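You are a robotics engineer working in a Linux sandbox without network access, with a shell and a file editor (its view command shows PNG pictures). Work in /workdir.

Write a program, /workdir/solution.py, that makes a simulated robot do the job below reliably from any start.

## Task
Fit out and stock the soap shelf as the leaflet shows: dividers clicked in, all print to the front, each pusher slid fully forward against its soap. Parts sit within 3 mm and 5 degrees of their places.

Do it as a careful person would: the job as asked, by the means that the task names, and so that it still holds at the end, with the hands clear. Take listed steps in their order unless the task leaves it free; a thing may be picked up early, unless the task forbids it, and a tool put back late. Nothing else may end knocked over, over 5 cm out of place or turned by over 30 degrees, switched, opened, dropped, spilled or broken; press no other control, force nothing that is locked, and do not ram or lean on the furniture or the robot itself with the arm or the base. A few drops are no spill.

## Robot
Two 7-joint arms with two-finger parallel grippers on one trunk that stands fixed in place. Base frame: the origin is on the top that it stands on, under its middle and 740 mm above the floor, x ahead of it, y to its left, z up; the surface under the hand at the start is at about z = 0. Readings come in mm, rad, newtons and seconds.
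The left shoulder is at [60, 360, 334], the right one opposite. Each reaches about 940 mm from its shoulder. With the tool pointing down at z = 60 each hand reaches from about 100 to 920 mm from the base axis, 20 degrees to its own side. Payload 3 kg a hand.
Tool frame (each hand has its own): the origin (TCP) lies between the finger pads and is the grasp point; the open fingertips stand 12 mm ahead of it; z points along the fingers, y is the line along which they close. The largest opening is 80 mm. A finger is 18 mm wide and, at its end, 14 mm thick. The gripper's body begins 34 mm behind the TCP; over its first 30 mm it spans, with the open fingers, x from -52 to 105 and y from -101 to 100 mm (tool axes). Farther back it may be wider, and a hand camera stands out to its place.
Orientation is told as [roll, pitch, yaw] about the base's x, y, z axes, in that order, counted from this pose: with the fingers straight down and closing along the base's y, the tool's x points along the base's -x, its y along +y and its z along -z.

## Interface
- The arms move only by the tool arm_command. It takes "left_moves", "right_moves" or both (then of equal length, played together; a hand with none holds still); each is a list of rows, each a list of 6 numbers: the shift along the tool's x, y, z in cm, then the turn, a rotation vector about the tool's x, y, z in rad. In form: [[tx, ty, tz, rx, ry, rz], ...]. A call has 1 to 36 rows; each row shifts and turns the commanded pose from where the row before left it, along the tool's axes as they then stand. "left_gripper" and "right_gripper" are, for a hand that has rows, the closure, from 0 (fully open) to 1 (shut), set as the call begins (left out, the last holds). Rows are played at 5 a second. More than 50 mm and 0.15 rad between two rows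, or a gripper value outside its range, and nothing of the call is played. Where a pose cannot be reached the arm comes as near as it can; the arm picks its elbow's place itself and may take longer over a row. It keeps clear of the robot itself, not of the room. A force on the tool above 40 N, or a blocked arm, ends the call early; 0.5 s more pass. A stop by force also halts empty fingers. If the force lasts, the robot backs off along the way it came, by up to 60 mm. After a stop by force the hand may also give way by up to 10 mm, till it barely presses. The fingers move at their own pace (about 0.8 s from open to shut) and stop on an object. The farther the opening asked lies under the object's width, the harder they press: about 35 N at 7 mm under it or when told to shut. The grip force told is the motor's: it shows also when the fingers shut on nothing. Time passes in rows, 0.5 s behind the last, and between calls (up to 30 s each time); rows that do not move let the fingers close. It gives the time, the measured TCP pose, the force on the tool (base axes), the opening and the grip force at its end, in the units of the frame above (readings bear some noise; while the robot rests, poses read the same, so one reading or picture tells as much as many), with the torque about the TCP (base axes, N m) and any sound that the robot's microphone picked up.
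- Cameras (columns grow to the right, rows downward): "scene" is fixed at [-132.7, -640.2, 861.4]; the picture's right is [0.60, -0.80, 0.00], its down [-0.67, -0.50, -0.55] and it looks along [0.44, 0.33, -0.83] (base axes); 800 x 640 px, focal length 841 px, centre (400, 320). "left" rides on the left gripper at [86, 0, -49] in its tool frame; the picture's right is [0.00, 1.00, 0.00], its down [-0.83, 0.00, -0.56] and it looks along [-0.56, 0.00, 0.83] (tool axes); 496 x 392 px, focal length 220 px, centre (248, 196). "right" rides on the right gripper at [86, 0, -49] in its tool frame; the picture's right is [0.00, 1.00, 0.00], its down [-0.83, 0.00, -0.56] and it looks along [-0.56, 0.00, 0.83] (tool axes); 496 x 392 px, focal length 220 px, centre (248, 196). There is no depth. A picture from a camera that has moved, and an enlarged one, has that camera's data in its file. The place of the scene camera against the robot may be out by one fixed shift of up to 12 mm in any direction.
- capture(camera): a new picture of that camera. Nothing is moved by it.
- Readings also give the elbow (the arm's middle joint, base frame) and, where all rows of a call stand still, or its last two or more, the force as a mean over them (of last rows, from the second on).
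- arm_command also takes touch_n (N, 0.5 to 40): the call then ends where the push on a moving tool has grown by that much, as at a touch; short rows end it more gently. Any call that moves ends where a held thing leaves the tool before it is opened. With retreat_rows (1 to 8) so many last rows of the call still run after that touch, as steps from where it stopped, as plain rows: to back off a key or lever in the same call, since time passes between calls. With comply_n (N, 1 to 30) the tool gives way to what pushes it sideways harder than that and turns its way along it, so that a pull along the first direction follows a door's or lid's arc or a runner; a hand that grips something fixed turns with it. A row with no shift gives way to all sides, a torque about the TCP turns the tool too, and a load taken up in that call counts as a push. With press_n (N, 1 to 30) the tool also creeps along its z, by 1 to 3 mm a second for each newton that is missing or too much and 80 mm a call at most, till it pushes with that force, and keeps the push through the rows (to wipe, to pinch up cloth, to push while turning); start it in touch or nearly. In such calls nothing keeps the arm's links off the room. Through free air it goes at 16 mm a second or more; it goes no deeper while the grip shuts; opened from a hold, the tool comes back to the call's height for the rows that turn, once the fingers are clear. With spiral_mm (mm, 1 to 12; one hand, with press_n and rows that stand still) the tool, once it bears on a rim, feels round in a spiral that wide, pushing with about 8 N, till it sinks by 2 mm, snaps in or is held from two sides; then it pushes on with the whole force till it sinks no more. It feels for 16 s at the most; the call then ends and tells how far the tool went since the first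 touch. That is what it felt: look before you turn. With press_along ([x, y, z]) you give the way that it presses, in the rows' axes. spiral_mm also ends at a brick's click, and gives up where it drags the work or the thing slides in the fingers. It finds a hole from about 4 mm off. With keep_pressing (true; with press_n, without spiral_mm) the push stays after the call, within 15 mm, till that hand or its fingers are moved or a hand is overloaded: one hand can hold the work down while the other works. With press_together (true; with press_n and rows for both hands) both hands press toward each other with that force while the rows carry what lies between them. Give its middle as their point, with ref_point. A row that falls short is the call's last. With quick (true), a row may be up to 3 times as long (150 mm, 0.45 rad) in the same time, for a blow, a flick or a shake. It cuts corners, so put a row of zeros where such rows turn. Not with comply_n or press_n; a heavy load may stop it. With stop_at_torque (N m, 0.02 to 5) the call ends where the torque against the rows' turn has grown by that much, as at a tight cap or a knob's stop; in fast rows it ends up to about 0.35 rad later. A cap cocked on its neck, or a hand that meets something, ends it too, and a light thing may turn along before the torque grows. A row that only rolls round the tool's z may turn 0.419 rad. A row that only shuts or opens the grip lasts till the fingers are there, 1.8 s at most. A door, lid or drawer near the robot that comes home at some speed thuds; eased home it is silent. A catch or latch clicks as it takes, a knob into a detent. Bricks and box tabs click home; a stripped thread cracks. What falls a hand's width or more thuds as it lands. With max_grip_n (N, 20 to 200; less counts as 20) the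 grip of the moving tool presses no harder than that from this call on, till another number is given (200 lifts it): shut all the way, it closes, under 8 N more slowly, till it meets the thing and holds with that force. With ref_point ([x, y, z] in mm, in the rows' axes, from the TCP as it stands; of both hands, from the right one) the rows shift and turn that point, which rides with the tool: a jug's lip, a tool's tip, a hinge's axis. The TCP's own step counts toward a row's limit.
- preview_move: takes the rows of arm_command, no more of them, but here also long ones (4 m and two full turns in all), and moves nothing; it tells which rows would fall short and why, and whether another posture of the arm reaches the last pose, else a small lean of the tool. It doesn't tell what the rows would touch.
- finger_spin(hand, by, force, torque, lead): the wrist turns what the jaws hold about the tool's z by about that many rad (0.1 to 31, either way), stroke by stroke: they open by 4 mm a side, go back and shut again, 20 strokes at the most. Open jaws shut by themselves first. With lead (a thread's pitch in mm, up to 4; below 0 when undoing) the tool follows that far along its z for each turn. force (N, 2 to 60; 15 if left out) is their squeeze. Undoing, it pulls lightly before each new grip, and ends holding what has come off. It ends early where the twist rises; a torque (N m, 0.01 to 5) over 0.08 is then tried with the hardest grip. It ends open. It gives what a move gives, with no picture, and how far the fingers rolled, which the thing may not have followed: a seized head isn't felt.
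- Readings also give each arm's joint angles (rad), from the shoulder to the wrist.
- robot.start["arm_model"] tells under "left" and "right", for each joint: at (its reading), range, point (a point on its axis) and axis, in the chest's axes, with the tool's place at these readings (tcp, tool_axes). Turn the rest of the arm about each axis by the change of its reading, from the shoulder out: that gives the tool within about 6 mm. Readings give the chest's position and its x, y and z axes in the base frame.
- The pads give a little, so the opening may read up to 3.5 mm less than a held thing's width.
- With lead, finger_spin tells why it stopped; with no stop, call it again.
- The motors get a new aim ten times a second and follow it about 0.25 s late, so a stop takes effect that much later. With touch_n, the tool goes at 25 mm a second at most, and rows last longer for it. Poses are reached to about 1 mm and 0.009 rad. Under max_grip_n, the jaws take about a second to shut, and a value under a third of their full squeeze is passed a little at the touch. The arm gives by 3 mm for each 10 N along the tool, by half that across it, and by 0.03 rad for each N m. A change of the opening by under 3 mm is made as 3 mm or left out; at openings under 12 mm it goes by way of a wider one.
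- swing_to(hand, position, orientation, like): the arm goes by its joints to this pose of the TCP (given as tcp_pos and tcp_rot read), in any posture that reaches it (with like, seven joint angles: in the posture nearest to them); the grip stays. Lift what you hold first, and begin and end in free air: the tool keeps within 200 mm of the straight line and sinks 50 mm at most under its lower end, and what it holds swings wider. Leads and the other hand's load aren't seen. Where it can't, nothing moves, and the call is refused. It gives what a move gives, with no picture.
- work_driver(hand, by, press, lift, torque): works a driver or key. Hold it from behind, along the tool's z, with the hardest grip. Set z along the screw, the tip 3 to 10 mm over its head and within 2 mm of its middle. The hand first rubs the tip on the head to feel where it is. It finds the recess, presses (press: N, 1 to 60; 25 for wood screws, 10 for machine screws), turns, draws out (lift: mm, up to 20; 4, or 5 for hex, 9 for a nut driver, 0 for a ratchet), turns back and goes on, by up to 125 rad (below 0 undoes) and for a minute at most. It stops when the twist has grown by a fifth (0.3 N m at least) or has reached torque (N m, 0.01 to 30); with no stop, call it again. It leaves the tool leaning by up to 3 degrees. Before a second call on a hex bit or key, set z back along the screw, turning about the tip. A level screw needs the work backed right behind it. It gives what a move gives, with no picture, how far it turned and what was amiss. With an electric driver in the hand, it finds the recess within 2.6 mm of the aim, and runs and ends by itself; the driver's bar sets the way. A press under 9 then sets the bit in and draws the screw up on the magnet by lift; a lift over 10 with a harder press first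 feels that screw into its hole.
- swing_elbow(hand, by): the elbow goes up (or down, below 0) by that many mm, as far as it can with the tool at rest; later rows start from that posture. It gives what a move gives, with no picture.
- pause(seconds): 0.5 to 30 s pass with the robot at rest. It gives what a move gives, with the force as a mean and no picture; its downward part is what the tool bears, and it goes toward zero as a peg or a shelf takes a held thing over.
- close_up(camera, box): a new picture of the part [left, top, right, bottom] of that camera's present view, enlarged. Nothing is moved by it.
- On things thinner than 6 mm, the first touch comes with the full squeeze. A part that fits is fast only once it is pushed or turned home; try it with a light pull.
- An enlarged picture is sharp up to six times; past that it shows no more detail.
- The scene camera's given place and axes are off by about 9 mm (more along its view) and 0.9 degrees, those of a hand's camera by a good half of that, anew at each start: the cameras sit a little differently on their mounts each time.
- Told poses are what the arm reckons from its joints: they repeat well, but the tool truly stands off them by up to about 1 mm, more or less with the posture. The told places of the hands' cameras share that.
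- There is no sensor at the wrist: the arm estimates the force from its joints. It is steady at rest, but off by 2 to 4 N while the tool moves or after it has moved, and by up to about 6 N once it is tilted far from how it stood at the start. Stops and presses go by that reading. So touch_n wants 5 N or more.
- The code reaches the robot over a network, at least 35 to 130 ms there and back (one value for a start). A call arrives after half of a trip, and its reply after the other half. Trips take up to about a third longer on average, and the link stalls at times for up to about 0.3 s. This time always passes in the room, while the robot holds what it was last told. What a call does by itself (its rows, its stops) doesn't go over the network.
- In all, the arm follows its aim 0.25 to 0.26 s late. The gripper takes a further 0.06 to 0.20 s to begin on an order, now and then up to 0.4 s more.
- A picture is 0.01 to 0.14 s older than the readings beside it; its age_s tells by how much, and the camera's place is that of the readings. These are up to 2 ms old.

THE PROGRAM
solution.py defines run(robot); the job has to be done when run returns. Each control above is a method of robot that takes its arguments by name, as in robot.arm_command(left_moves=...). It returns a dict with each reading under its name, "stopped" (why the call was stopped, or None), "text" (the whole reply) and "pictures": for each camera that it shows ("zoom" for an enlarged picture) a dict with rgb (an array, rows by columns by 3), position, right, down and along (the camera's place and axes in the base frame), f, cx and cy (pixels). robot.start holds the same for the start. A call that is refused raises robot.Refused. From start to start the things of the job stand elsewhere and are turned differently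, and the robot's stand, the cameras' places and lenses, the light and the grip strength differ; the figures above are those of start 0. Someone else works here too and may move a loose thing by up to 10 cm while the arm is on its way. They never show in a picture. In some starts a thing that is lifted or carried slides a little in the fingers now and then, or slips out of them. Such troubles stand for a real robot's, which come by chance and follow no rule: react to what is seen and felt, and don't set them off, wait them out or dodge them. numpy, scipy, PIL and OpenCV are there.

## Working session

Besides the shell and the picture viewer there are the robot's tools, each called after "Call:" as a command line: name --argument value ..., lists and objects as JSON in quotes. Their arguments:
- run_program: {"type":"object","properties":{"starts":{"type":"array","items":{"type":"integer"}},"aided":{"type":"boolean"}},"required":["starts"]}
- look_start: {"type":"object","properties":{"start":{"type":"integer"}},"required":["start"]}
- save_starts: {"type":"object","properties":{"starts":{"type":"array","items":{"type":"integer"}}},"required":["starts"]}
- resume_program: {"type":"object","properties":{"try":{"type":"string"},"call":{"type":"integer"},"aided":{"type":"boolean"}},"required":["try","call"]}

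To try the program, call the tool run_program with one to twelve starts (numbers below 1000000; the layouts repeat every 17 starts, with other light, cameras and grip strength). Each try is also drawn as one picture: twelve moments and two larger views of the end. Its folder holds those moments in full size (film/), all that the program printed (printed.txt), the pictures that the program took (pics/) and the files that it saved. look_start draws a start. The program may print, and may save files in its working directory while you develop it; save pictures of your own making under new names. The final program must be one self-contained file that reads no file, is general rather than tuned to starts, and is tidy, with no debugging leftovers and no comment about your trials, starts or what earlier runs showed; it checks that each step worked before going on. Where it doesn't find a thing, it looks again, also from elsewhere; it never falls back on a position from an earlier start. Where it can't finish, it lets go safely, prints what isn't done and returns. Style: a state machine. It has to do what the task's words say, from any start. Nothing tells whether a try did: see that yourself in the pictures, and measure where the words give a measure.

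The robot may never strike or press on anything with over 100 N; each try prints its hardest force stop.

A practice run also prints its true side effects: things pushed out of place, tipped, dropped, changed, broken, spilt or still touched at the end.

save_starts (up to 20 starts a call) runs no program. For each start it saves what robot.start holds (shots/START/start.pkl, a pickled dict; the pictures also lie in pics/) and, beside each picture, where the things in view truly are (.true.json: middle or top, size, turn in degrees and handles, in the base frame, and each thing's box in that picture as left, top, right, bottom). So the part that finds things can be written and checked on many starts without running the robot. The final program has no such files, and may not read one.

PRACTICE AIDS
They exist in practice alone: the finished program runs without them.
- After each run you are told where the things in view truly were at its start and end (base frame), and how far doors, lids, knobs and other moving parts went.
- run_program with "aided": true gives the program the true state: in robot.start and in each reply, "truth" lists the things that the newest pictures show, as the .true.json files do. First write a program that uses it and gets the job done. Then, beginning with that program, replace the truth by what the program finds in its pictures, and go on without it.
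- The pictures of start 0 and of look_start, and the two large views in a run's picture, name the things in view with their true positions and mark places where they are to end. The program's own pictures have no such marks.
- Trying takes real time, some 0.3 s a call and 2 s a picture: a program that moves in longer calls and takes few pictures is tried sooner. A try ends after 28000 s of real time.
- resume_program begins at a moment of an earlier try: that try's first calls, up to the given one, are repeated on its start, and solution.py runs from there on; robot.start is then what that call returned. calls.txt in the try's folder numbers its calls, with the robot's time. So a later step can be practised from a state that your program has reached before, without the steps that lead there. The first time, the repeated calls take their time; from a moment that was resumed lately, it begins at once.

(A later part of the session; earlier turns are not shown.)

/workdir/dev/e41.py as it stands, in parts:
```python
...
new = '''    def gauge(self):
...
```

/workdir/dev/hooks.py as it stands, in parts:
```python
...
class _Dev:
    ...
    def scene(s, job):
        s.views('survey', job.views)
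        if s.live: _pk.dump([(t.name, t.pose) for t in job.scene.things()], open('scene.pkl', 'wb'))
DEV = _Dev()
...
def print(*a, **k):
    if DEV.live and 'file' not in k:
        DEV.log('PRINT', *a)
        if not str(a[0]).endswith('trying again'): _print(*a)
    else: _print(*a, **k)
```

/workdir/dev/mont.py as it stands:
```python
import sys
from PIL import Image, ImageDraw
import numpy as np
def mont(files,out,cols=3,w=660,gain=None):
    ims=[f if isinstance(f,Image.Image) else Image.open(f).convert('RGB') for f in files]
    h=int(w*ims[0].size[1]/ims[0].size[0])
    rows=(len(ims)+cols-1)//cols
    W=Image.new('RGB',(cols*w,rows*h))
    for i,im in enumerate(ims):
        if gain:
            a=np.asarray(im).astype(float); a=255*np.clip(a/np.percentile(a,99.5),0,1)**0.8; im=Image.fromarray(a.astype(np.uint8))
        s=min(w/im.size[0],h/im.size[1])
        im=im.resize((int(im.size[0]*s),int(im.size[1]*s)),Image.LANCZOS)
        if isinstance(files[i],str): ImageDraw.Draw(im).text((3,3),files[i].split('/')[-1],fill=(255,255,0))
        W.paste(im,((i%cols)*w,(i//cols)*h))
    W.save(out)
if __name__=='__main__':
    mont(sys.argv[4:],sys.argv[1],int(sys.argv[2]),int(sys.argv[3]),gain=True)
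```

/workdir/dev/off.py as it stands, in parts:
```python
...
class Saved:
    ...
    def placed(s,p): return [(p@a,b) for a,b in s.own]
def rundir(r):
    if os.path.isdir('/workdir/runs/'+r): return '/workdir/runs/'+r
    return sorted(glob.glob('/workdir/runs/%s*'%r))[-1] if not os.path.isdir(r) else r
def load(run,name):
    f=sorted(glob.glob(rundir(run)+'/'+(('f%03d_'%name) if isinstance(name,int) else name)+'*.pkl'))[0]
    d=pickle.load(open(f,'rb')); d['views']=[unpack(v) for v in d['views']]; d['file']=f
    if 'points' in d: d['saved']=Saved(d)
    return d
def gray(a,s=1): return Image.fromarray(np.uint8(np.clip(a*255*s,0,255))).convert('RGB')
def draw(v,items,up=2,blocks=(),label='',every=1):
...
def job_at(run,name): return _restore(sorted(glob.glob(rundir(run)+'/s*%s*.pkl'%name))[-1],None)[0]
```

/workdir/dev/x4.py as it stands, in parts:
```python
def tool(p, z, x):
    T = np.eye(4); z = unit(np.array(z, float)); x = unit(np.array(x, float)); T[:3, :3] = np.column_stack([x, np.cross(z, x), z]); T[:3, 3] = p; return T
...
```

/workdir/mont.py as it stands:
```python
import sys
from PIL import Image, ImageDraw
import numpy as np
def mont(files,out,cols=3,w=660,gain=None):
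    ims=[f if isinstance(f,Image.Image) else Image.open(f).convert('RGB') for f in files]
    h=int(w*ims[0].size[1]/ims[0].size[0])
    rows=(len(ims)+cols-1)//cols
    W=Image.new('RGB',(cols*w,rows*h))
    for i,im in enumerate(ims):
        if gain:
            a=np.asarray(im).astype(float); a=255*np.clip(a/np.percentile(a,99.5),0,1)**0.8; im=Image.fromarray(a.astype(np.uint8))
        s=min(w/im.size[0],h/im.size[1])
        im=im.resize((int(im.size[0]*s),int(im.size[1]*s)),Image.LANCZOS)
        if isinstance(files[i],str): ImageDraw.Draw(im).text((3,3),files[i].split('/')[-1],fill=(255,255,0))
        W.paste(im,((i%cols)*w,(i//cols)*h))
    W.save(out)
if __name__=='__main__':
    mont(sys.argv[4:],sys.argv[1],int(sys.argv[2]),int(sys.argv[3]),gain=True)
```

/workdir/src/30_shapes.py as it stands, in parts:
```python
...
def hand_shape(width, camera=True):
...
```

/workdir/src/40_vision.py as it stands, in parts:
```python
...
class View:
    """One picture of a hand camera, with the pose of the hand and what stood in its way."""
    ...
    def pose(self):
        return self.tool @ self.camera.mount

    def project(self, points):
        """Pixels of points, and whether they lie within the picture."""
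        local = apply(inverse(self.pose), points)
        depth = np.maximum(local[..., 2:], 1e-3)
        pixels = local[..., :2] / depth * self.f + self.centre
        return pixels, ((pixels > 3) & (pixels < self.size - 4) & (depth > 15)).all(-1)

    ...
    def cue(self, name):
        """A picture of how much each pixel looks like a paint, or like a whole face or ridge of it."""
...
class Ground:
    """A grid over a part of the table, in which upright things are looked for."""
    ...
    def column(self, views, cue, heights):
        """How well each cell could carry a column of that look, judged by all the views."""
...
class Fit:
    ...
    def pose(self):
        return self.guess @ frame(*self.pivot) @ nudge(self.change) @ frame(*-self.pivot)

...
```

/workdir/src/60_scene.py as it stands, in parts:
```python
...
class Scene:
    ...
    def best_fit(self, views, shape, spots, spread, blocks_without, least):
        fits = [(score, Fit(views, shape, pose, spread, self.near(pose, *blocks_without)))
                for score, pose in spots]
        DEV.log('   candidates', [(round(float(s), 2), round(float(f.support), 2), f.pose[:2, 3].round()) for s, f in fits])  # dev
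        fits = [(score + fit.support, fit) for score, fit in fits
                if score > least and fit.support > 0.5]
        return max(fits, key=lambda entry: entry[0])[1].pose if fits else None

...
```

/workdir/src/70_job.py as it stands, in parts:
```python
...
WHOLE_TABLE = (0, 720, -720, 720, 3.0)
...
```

```bash
cd /workdir/dev; grep -n "def _restore" -A22 hooks.py | head -60; grep -n "def views" -A6 hooks.py; grep -n "def scene" -A8 hooks.py; grep -n "def look" -A22 ../src/50_arms.py; cat ../runs/041_start64/pics/008_zoom.json; head -30 ../runs/041_start64/calls.txt | cut -c1-150
```

```text
105:def _restore(path, robot):
106-    class U(_pk.Unpickler):
107-        def persistent_load(s, k): return robot if k == 'ROBOT' else None if k == 'NONE' else globals()[k]
108-    job, name, DEV.count, DEV.n = U(open(path, 'rb')).load()
109-    return job, name
110-def run(robot):
111-    DEV.start(robot); robot = _Counting(robot)
112-    if 'resume' in DEV.opts:
113-        job, name = _restore(DEV.opts['resume'], robot)
114-        for k, v in DEV.opts.get('set', {}).items(): setattr(job, k, v)
115-        if 'script' in DEV.opts: return DEV.opts['script'](job)
116-        job.run(getattr(job, DEV.opts.get('state', name)))
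117-    else:
118-        job = Job(robot)
119-        if 'script' in DEV.opts:
120-            state = job.survey
121-            while state != job.next_step: state = state()
122-            return DEV.opts['script'](job)
123-        job.run(job.survey)
124-    DEV.verdict(job)
125-_print = print
126-def print(*a, **k):
127-    if DEV.live and 'file' not in k:
77:    def views(s, name, views):
78-        if s.live: _pk.dump(dict(views=[s.pack(v) for v in views]), open('v_%s.pkl' % name, 'wb'))
79-    def scene(s, job):
80-        s.views('survey', job.views)
81-        if s.live: _pk.dump([(t.name, t.pose) for t in job.scene.things()], open('scene.pkl', 'wb'))
82-DEV = _Dev()
83-
79:    def scene(s, job):
80-        s.views('survey', job.views)
81-        if s.live: _pk.dump([(t.name, t.pose) for t in job.scene.things()], open('scene.pkl', 'wb'))
82-DEV = _Dev()
83-
84-class _Counting:
85-    def __init__(s, robot): s._r = robot; s.start = robot.start; s.Refused = robot.Refused
86-    def __getattr__(s, name):
87-        f = getattr(s._r, name)
272:    def look(self, points=None, box=None):
273-        """A picture of the hand's camera: whole, or enlarged to some points or a box."""
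274-        if points is not None:
275-            box = self.camera.window(self.pose, points)
276-        if box is None or box[2] - box[0] > 0.9 * self.camera.size[0]:
277-            picture = self.robot.capture(camera=self.side)['pictures'][self.side]
278-        else:
279-            picture = self.robot.close_up(camera=self.side, box=box)['pictures']['zoom']
280-        in_the_way = hand_shape(self.width, camera=False).placed(self.pose) + self.other.blocks()
281-        return View(picture, self.camera, self.pose[:3, 3], in_the_way)
282-
283-    def blocks(self):
284-        centres, radii = self.chain.balls(self.q[None], np.zeros((0, 4)))
285-        links = [(frame(*c), 0.85 * r * np.tile((-1, 1), 3)) for c, r in zip(centres[0], radii)]
286-        return links + hand_shape(self.width).placed(self.pose)
287-
288:    def look_widely(self):
289-        """The whole view, as four enlarged pictures that overlap a little."""
290-        width, height = self.camera.size
291-        w, h = int(0.53 * width), int(0.53 * height)
292-        return [self.look(box=[int(x), int(y), int(x + w), int(y + h)])
293-                for x in (0, width - w) for y in (0, height - h)]
{"position": [385.5, 389.3, 568.3], "right": [-0.0022, 1.0, 0.0027], "down": [1.0, 0.0022, -0.0007], "along": [-0.0007, 0.0027, -1.0], "f": 416.3, "cx": 469.5, "cy": 371.1, "age_s": 0.037}1 1.6 s arm_command
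2 3.0 s arm_command
3 5.5 s swing_to
4 8.2 s swing_to
5 10.8 s swing_to
6 10.9 s close_up
7 11.0 s close_up
8 11.1 s close_up
9 11.2 s close_up
10 13.1 s swing_to
11 14.9 s swing_to
12 15.0 s close_up
13 15.1 s close_up
14 15.2 s close_up
15 15.3 s close_up
16 15.4 s capture
17 17.6 s swing_to
18 20.2 s swing_to
19 20.3 s close_up
20 20.4 s close_up
21 20.6 s close_up
22 20.7 s close_up
23 22.7 s swing_to
24 24.6 s swing_to
25 24.7 s close_up
26 24.8 s close_up
27 24.9 s close_up
28 25.0 s close_up
29 25.1 s capture
30 27.3 s swing_to
```

```bash
cd /workdir/dev; cat >> off.py <<'E'
def views_of(run,job,lo=1,hi=9999):
    out=[]
    for f in sorted(glob.glob(rundir(run)+'/pics/*_zoom.json')):
        n=int(os.path.basename(f).split('_')[0])
        if not lo<=n<=hi: continue
        p=json.load(open(f)); p['rgb']=np.array(Image.open(f[:-4]+'png').convert('RGB'))
        cam=job.arms[0 if p['position'][1]>0 else 1].camera
        v=View(p,cam,np.zeros(3),[]); v.tool[:3,3]=np.array(p['position'])-v.tool[:3,:3]@cam.drawn[:3,3]
        v.hands=hand_shape(80,camera=False).placed(v.tool); v.n=n; out.append(v)
    return out
def sheet(ims,W=4,size=(400,316),path='/workdir/v/a.png'):
    im=Image.new('RGB',(W*size[0],((len(ims)+W-1)//W)*size[1]))
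    for k,a in enumerate(ims): im.paste(a.resize(size),(k%W*size[0],k//W*size[1]))
    im.save(path)
E
cat > t47.py <<'E'
from off import *
DEV.quiet=True
job=job_at('041_start64','give_up')
views=views_of('041_start64',job); print(len(views), job.scene.shelf.pose[:2,3],[a.camera.table for a in job.arms])
s=job.scene; g=Ground(*WHOLE_TABLE)
col=g.column(views[:16],'whole white',[8])
ims=[]
for v in views[:16]:
    px,ins=v.project(np.array([[520,50,8.],[520,-100,8],[520,200,8]]))
    if ins.any():
        ims.append(draw(v,[],1)); ims.append(gray(v.cue('whole white')))
print(len(ims))
sheet(ims[:14]+[gray(col[::-1,::-1])])
E
python3 t47.py
```

```text
40 [347.43  47.08] [array([ 0.06, -0.14,  4.47], dtype=float32), array([ 0.07, -0.14,  4.32], dtype=float32)]
12
```

View /workdir/v/a.png

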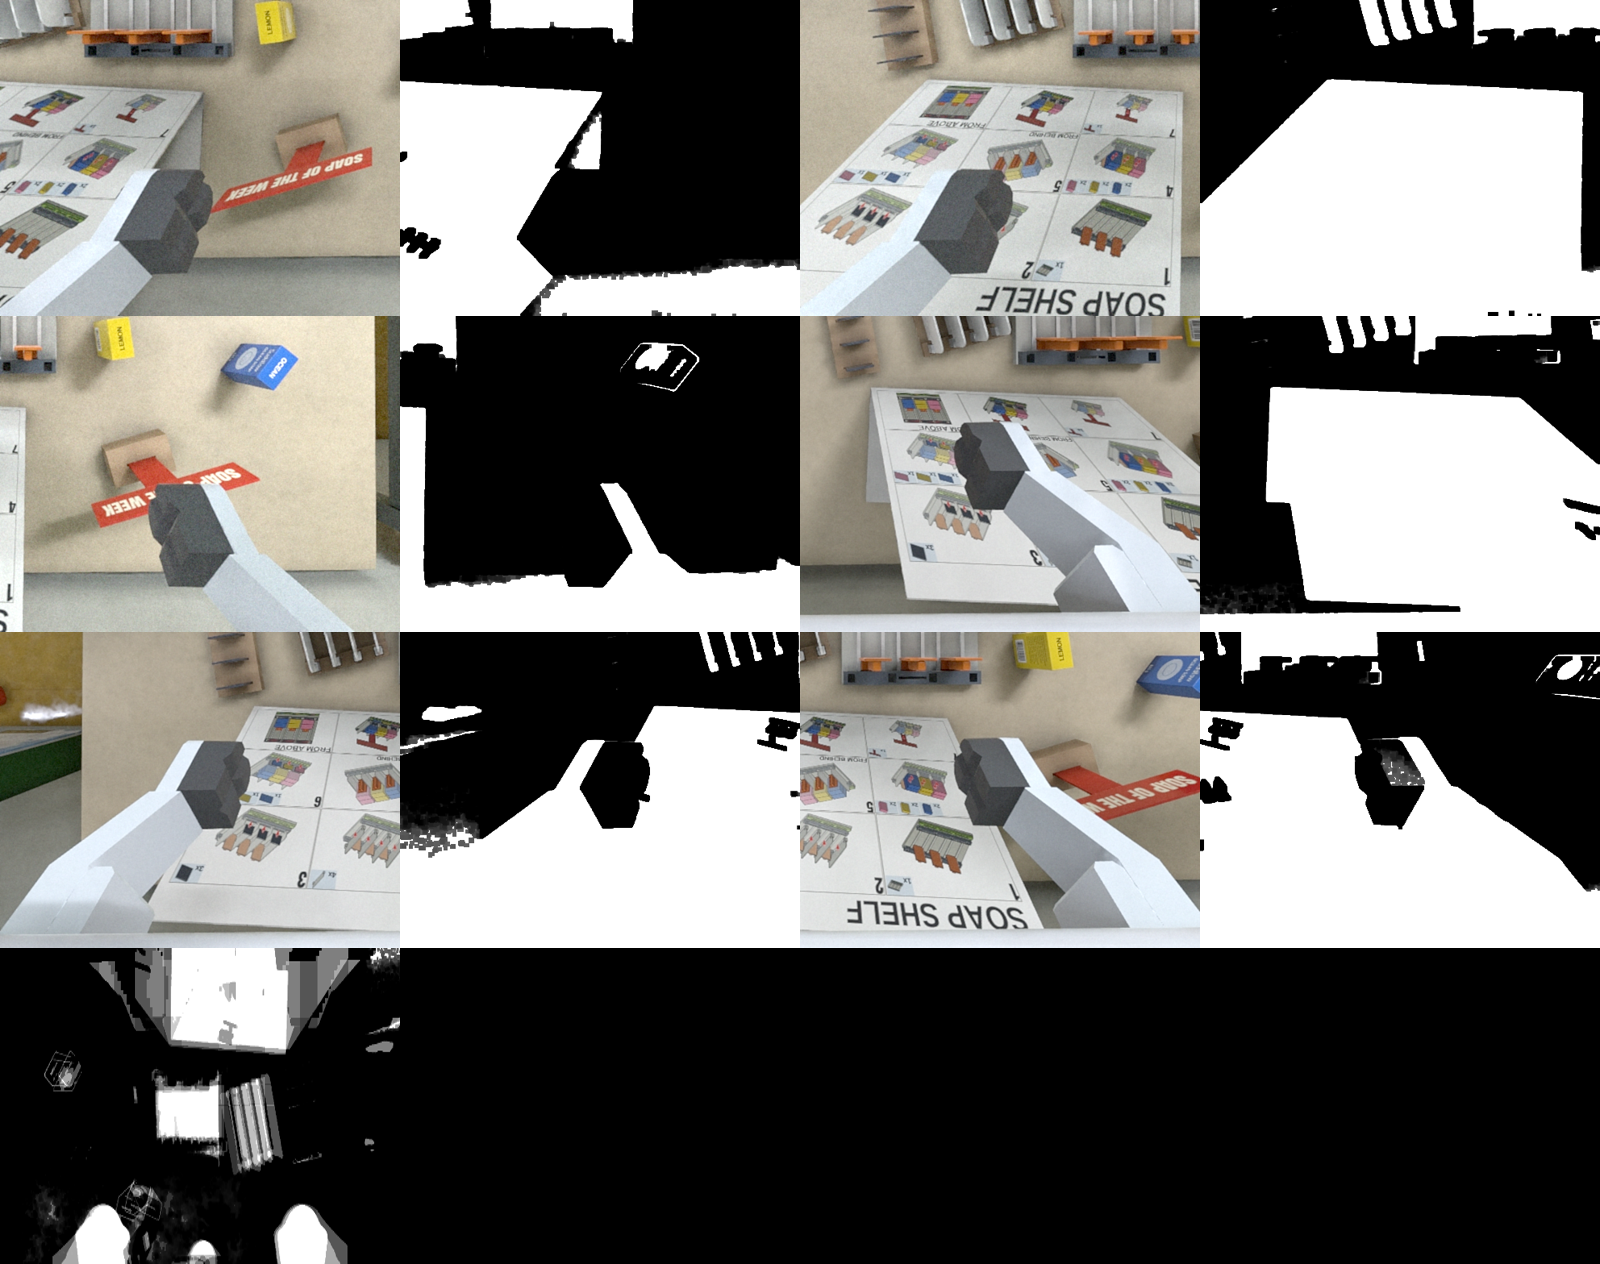

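```bash
cd /workdir; for d in runs/03[5-9]* runs/04*; do grep -B1 "found leaflet" $d/log.txt | grep candidates | head -2 | sed -e 's/array//g; s/   candidates//' | cut -c1-70 | tr '\n' '|'; echo $d; done
```

```text
runs/035_start16
runs/036_start16
runs/037_start16
 [(0.54, 0.72, ([ 518., -227.])), (0.52, 0.24, ([ 693., -285.])), (0.4| [(0.55, 0.75, ([ 516., -225.])), (0.51, 0.29, ([ 694., -284.])), (0.4|runs/038_start12
 [(0.54, 0.58, ([ 690., -198.])), (0.53, 0.72, ([ 508., -185.])), (0.4| [(0.54, 0.81, ([ 504., -184.])), (0.53, 0.51, ([ 683., -196.])), (0.4|runs/038_start4
 [(0.5, 0.83, ([519.,  42.])), (0.49, 0.4, ([686.,  17.])), (0.47, 0.4| [(0.55, 0.95, ([510.,  41.])), (0.47, 0.56, ([683., -10.])), (0.47, 0|runs/038_start5
 [(0.55, 0.77, ([ 470., -326.])), (0.5, 0.26, ([ 685., -519.])), (0.48| [(0.54, 0.8, ([ 465., -329.])), (0.49, 0.26, ([ 685., -523.])), (0.48|runs/038_start6
 [(0.52, 0.78, ([ 525., -313.])), (0.5, 0.58, ([ 686., -310.])), (0.48| [(0.56, 0.88, ([ 517., -307.])), (0.49, 0.4, ([ 695., -437.])), (0.49|runs/038_start7
 [(0.54, 0.67, ([512.,  88.])), (0.48, 0.51, ([680.,  87.])), (0.44, 0| [(0.55, 0.85, ([506.,  87.])), (0.49, 0.41, ([682.,  82.])), (0.44, 0|runs/038_start9
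runs/039_start12
 [(0.56, 0.94, ([ 558., -126.])), (0.54, 0.52, ([ 696., -126.])), (0.4| [(0.55, 0.81, ([ 559., -120.])), (0.53, 0.58, ([ 701., -120.])), (0.4|runs/040_start34
 [(0.55, 0.91, ([553., -44.])), (0.54, 0.4, ([691.,  -8.])), (0.49, 0.| [(0.54, 0.76, ([546., -43.])), (0.54, 0.38, ([685.,  -6.])), (0.5, 0.|runs/040_start35
 [(0.51, 0.49, ([ 505., -209.])), (0.47, 0.35, ([ 685., -200.])), (0.4| [(0.5, 0.57, ([ 503., -205.])), (0.44, 0.26, ([ 685., -276.])), (0.42|runs/040_start36
 [(0.55, 0.7, ([ 523., -275.])), (0.46, 0.41, ([ 686., -471.])), (0.46| [(0.56, 0.75, ([ 525., -269.])), (0.46, 0.4, ([ 695., -467.])), (0.45|runs/040_start37
 [(0.55, 0.74, ([556., -49.])), (0.48, 0.38, ([685., -21.])), (0.48, 0| [(0.57, 0.79, ([551., -45.])), (0.51, 0.37, ([699., -10.])), (0.49, 0|runs/040_start42
 [(0.52, 0.31, ([688.,  59.])), (0.52, 0.82, ([557.,  63.])), (0.47, 0| [(0.53, 0.83, ([558.,  59.])), (0.53, 0.35, ([690.,  56.])), (0.47, 0|runs/040_start44
 [(0.51, 0.21, ([ 687., -140.])), (0.5, 0.86, ([ 534., -118.])), (0.44| [(0.55, 0.93, ([ 531., -117.])), (0.51, 0.36, ([ 693., -138.])), (0.4|runs/040_start45
 [(0.5, 0.6, ([ 497., -106.])), (0.49, 0.39, ([ 684., -111.])), (0.41,| [(0.54, 0.69, ([490., -97.])), (0.52, 0.49, ([ 699., -104.])), (0.44,|runs/040_start47
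 [(0.53, 0.37, ([688.,  -7.])), (0.53, 0.77, ([548., -43.])), (0.5, 0.| [(0.54, 0.82, ([543., -40.])), (0.54, 0.36, ([708., -42.])), (0.5, 0.|runs/040_start48
 [(0.51, 0.51, ([693., -97.])), (0.5, 0.69, ([520., -93.])), (0.47, 0.| [(0.54, 0.76, ([508., -83.])), (0.48, 0.38, ([685., -92.])), (0.45, 0|runs/040_start49
 [(0.53, 0.7, ([550., -54.])), (0.5, 0.35, ([702.,   2.])), (0.48, 0.3| [(0.55, 0.73, ([546., -41.])), (0.5, 0.33, ([697.,  -2.])), (0.5, 0.1|runs/041_start52
 [(0.53, 0.53, ([ 503., -200.])), (0.52, 0.52, ([ 691., -193.])), (0.4| [(0.55, 0.81, ([ 500., -205.])), (0.51, 0.4, ([ 689., -199.])), (0.45|runs/041_start53
 [(0.51, 0.63, ([ 528., -276.])), (0.47, 0.3, ([ 686., -337.])), (0.46| [(0.52, 0.84, ([ 526., -272.])), (0.46, 0.28, ([ 687., -339.])), (0.4|runs/041_start54
 [(0.48, 0.43, ([697.,  81.])), (0.48, 0.7, ([519.,  50.])), (0.47, 0.| [(0.55, 0.96, ([510.,  40.])), (0.47, 0.5, ([682.,  27.])), (0.46, 0.|runs/041_start56
 [(0.51, 0.46, ([ 685., -109.])), (0.47, 0.41, ([686., -66.])), (0.45,| [(0.47, 0.47, ([ 487., -101.])), (0.44, 0.31, ([ 685., -110.])), (0.4|runs/041_start64
 [(0.55, 0.88, ([542., -46.])), (0.53, 0.4, ([698.,  -7.])), (0.5, 0.3| [(0.55, 0.99, ([543., -40.])), (0.54, 0.37, ([703.,   2.])), (0.51, 0|runs/041_start65
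```

```bash
cd /workdir; grep -n "plan rose ticket" runs/041_start65/log.txt | head -3; n=$(grep -n "plan rose ticket" runs/041_start65/log.txt | head -1 | cut -d: -f1); tail -n +$n runs/041_start65/log.txt | grep -vE "paint|review" | cut -c1-170 | head -90
```

```text
691:  plan rose ticket [ 294. -358.] rose ticket cost 4.8 [('left', 'Z/y o9 l10 a0', 0, 121), ('left', 'Z/y o9 l10 a0', 0, 113)]
  plan rose ticket [ 294. -358.] rose ticket cost 4.8 [('left', 'Z/y o9 l10 a0', 0, 121), ('left', 'Z/y o9 l10 a0', 0, 113)]
== approach  call 664 t=974 real=547
    swing l [ 291. -210.  174.] [ 1.22  0.38 -0.01  1.99 -0.15  0.74 -1.7 ] dq 0.06  
refused it found no way there; n l [ 1.16  0.39  0.05  1.98 -0.18  0.75 -1.68] [ 1.36  0.84 -0.1   1.25 -0.11  1.05 -1.56] other [ 0.2  -0.72 -0.89  2.37 -0.56  1.32  0.3
    swing l [ 275. -362.  358.] [ 1.27  0.4   0.01  1.6   0.12  0.68 -1.69] dq 0.06  
refused it found no way there; n l [ 1.22  0.41  0.06  1.6   0.09  0.68 -1.68] [ 1.36  0.84 -0.1   1.25 -0.11  1.05 -1.56] other [ 0.2  -0.72 -0.89  2.37 -0.56  1.32  0.3
    swing l [ 310. -380.  520.] [ 1.4   0.43 -0.18  1.21 -0.03  0.93 -1.66] dq 0.06  
refused it found no way there; n l [ 1.35  0.43 -0.12  1.21 -0.07  0.93 -1.64] [ 1.36  0.84 -0.1   1.25 -0.11  1.05 -1.56] other [ 0.2  -0.72 -0.89  2.37 -0.56  1.32  0.3
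refused it found no way there; n l [ 1.32  0.75 -0.19  1.2   0.05  1.08 -1.35] [ 1.36  0.84 -0.1   1.25 -0.11  1.05 -1.56] other [ 0.2  -0.72 -0.89  2.37 -0.55  1.32  0.3
   fit 118 holder sup 0.92 n 330 d [-0.25 -0.26  0.51] [ 0.   0.  -0.3]
== grasp  call 677 t=993 real=553
    glide l [ 292.2 -358.4   62.8] err [ 0.2  0.4 -0.4] [2. 2. 3.] F [0. 1. 0.] w 68.3  
   fit 119 resting rose ticket sup 0.97 n 164 d [-0.19 -0.13  0.95] [-0.6 -9.6  0.9]
    glide l [ 292.1 -358.6   54.8] err [ 0.2 -0.1  0.4] [-1. -3. -4.] F [ 1.  0. -0.] w 68.3  
    glide l [ 292.1 -358.6   40.8] err [-0.2 -0.  -0.1] [-1. -3. -4.] F [1. 1. 0.] w 68.3 {'touch_n': 7} 
   closed 51.2 [ 0.2  0.7 -0.6] [-0.16  0.08 -0.17 -0.    0.   -0.  ]
    glide l [ 291.9 -358.6   70.9] err [-0.2  0.2 -0.3] [0. 0. 0.] F [ 0.  2. -1.] w 51.2  
    glide l [ 291.9 -358.5  161.9] err [ 0.2 -0.1  0.1] [ 3.  6. -1.] F [ 1.  0. -0.] w 51.2  
== hold  call 684 t=1005 real=558
   TRUE rose ticket d [-0.4 -0.8 -0.5] tilt 0 believed 0.3 
   fit 120 held rose ticket sup 0.94 n 232 d [-0.13 -0.45  0.35] [ 0.8  6.5 -4.1]
== carry  call 685 t=1005 real=558
    swing l [436.  58. 364.] [ 1.71 -0.45 -0.76  2.4  -1.07  1.18 -1.29] dq 0.08  
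refused it found no way there; n l [ 1.63 -0.42 -0.7   2.4  -1.04  1.15 -1.3 ] [ 2.01 -1.11 -1.28  2.98 -1.4   1.22 -1.22] other [ 0.2  -0.72 -0.89  2.37 -0.55  1.32  0.3
    swing l [351. 110. 224.] [ 1.97 -0.61 -1.    2.78 -1.43  1.28 -1.27] dq 0.08  
refused it found no way there; n l [ 1.9  -0.55 -0.93  2.78 -1.39  1.21 -1.28] [ 2.01 -1.11 -1.28  2.98 -1.4   1.22 -1.22] other [ 0.2  -0.72 -0.89  2.37 -0.55  1.32  0.2
    swing l [428. 107. 248.] [ 2.06 -0.87 -1.24  2.58 -1.44  1.33 -1.28] dq 0.08  
refused it found no way there; n l [ 2.02 -0.79 -1.22  2.59 -1.4   1.25 -1.29] [ 2.01 -1.11 -1.28  2.98 -1.4   1.22 -1.22] other [ 0.2  -0.72 -0.89  2.37 -0.55  1.32  0.3
    swing l [428.  94. 301.] [ 1.97 -0.96 -1.11  2.56 -1.36  1.26 -1.11] dq 0.07  
refused it found no way there; n l [ 1.93 -0.89 -1.09  2.57 -1.31  1.2  -1.13] [ 1.91 -1.14 -1.23  2.95 -1.37  1.32 -1.01] other [ 0.2  -0.72 -0.89  2.37 -0.55  1.32  0.2
    swing l [493. 148. 481.] [ 1.12 -0.56 -0.35  2.45 -1.37  1.11 -1.  ] dq 0.06  
    swing l [595.  95. 324.] [-0.49  0.1   1.15  2.22 -1.5   0.94 -0.74] dq 0.06  
TROUBLE the rose ticket has slipped out of the left hand
PRINT the rose ticket has slipped out of the left hand; trying again
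== recover  call 700 t=1024 real=569
== next_step  call 700 t=1024 real=569
== search  call 700 t=1024 real=569
   hunt [(0.24, 0.91), (0.24, 0.91), (0.24, 0.94), (0.24, 0.88), (0.24, 0.77), (0.24, 0.9), (0.24, 0.83), (0.18, 0.51), (-1.05, 0.4), (-0.18, 0.71)]
   fit 121 hunt sup 0.94 n 499 d [ 1.06 -0.07  2.82] [ 35.2  49.1 -29.1]
   orient rose ticket [nan  0.  0. nan] [np.int64(0), np.int64(3)]
   TRUE rose ticket d [-1.1 -0.2 -1.2] tilt 11 believed 16.5 
  found rose ticket (array([352.4,  83.9,  66.6]), -2.4)
   fit 122 shelf sup 0.87 n 1934 d [-0.12 -0.03 -0.93] [-0. -0. -2.]
   fit 123 stand sup 0.95 n 858 d [-3.07 -0.36  1.46] [  0.  -0. -74.]
    swing l [307. 105. 274.] [-0.33 -1.28  1.1   2.74  1.06  1.33 -0.21] dq 0.07  
    swing l [308.  77. 274.] [-0.32 -1.16  1.16  2.63  0.9   1.27  0.48] dq 0.05  
    swing l [391.  44. 279.] [ 0.89 -0.06 -0.13  2.24 -0.    1.22 -3.12] dq 0.13  
   hunt [(0.25, 0.82), (0.25, 0.79), (0.25, 0.85), (0.25, 0.81), (0.25, 0.81), (0.25, 0.8), (0.23, 0.5), (0.14, 0.6), (0.25, 0.73), (-0.33, 0.0)]
   fit 135 hunt sup 0.85 n 703 d [-0.37 -0.18  0.59] [-11.2   5.4  18.8]
   orient rose ticket [nan  0.  0. nan] [np.int64(0), np.int64(3)]
   TRUE rose ticket d [-0.9 -0.7 -0.5] tilt 11 believed 11.2 
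  found rose ticket (array([350.9,  84.1,  65.5]), -0.6)
== next_step  call 733 t=1075 real=592
== choose  call 733 t=1075 real=592
TROUBLE no grip has served for the rose ticket
PRINT no grip has served for the rose ticket; trying again
== recover  call 733 t=1075 real=617
    swing l [385. -43. 296.] [ 0.22 -0.02  0.67  2.17  0.    1.06 -0.66] dq 0.22  
   fit 136 shelf sup 0.91 n 1869 d [-0.11  0.24 -0.87] [-0.   0.  -0.7]
== next_step  call 750 t=1124 real=631
== choose  call 750 t=1124 real=631
STUCK no grip serves for the rose ticket
PRINT no grip serves for the rose ticket
== give_up  call 750 t=1124 real=654
== finish  call 750 t=1124 real=654
PRINT Not done: rose ticket, lemon ticket, sign
VERDICT ['front stop [ 0.3 -2.4  0. ] tilt 0 yaw -1', 'front stop [-0.8 -2.4  0. ] tilt 5 yaw 0', 'rose ticket ?', 'ocean ticket ?', 'lemon ticket ?', 'sign ?']
```

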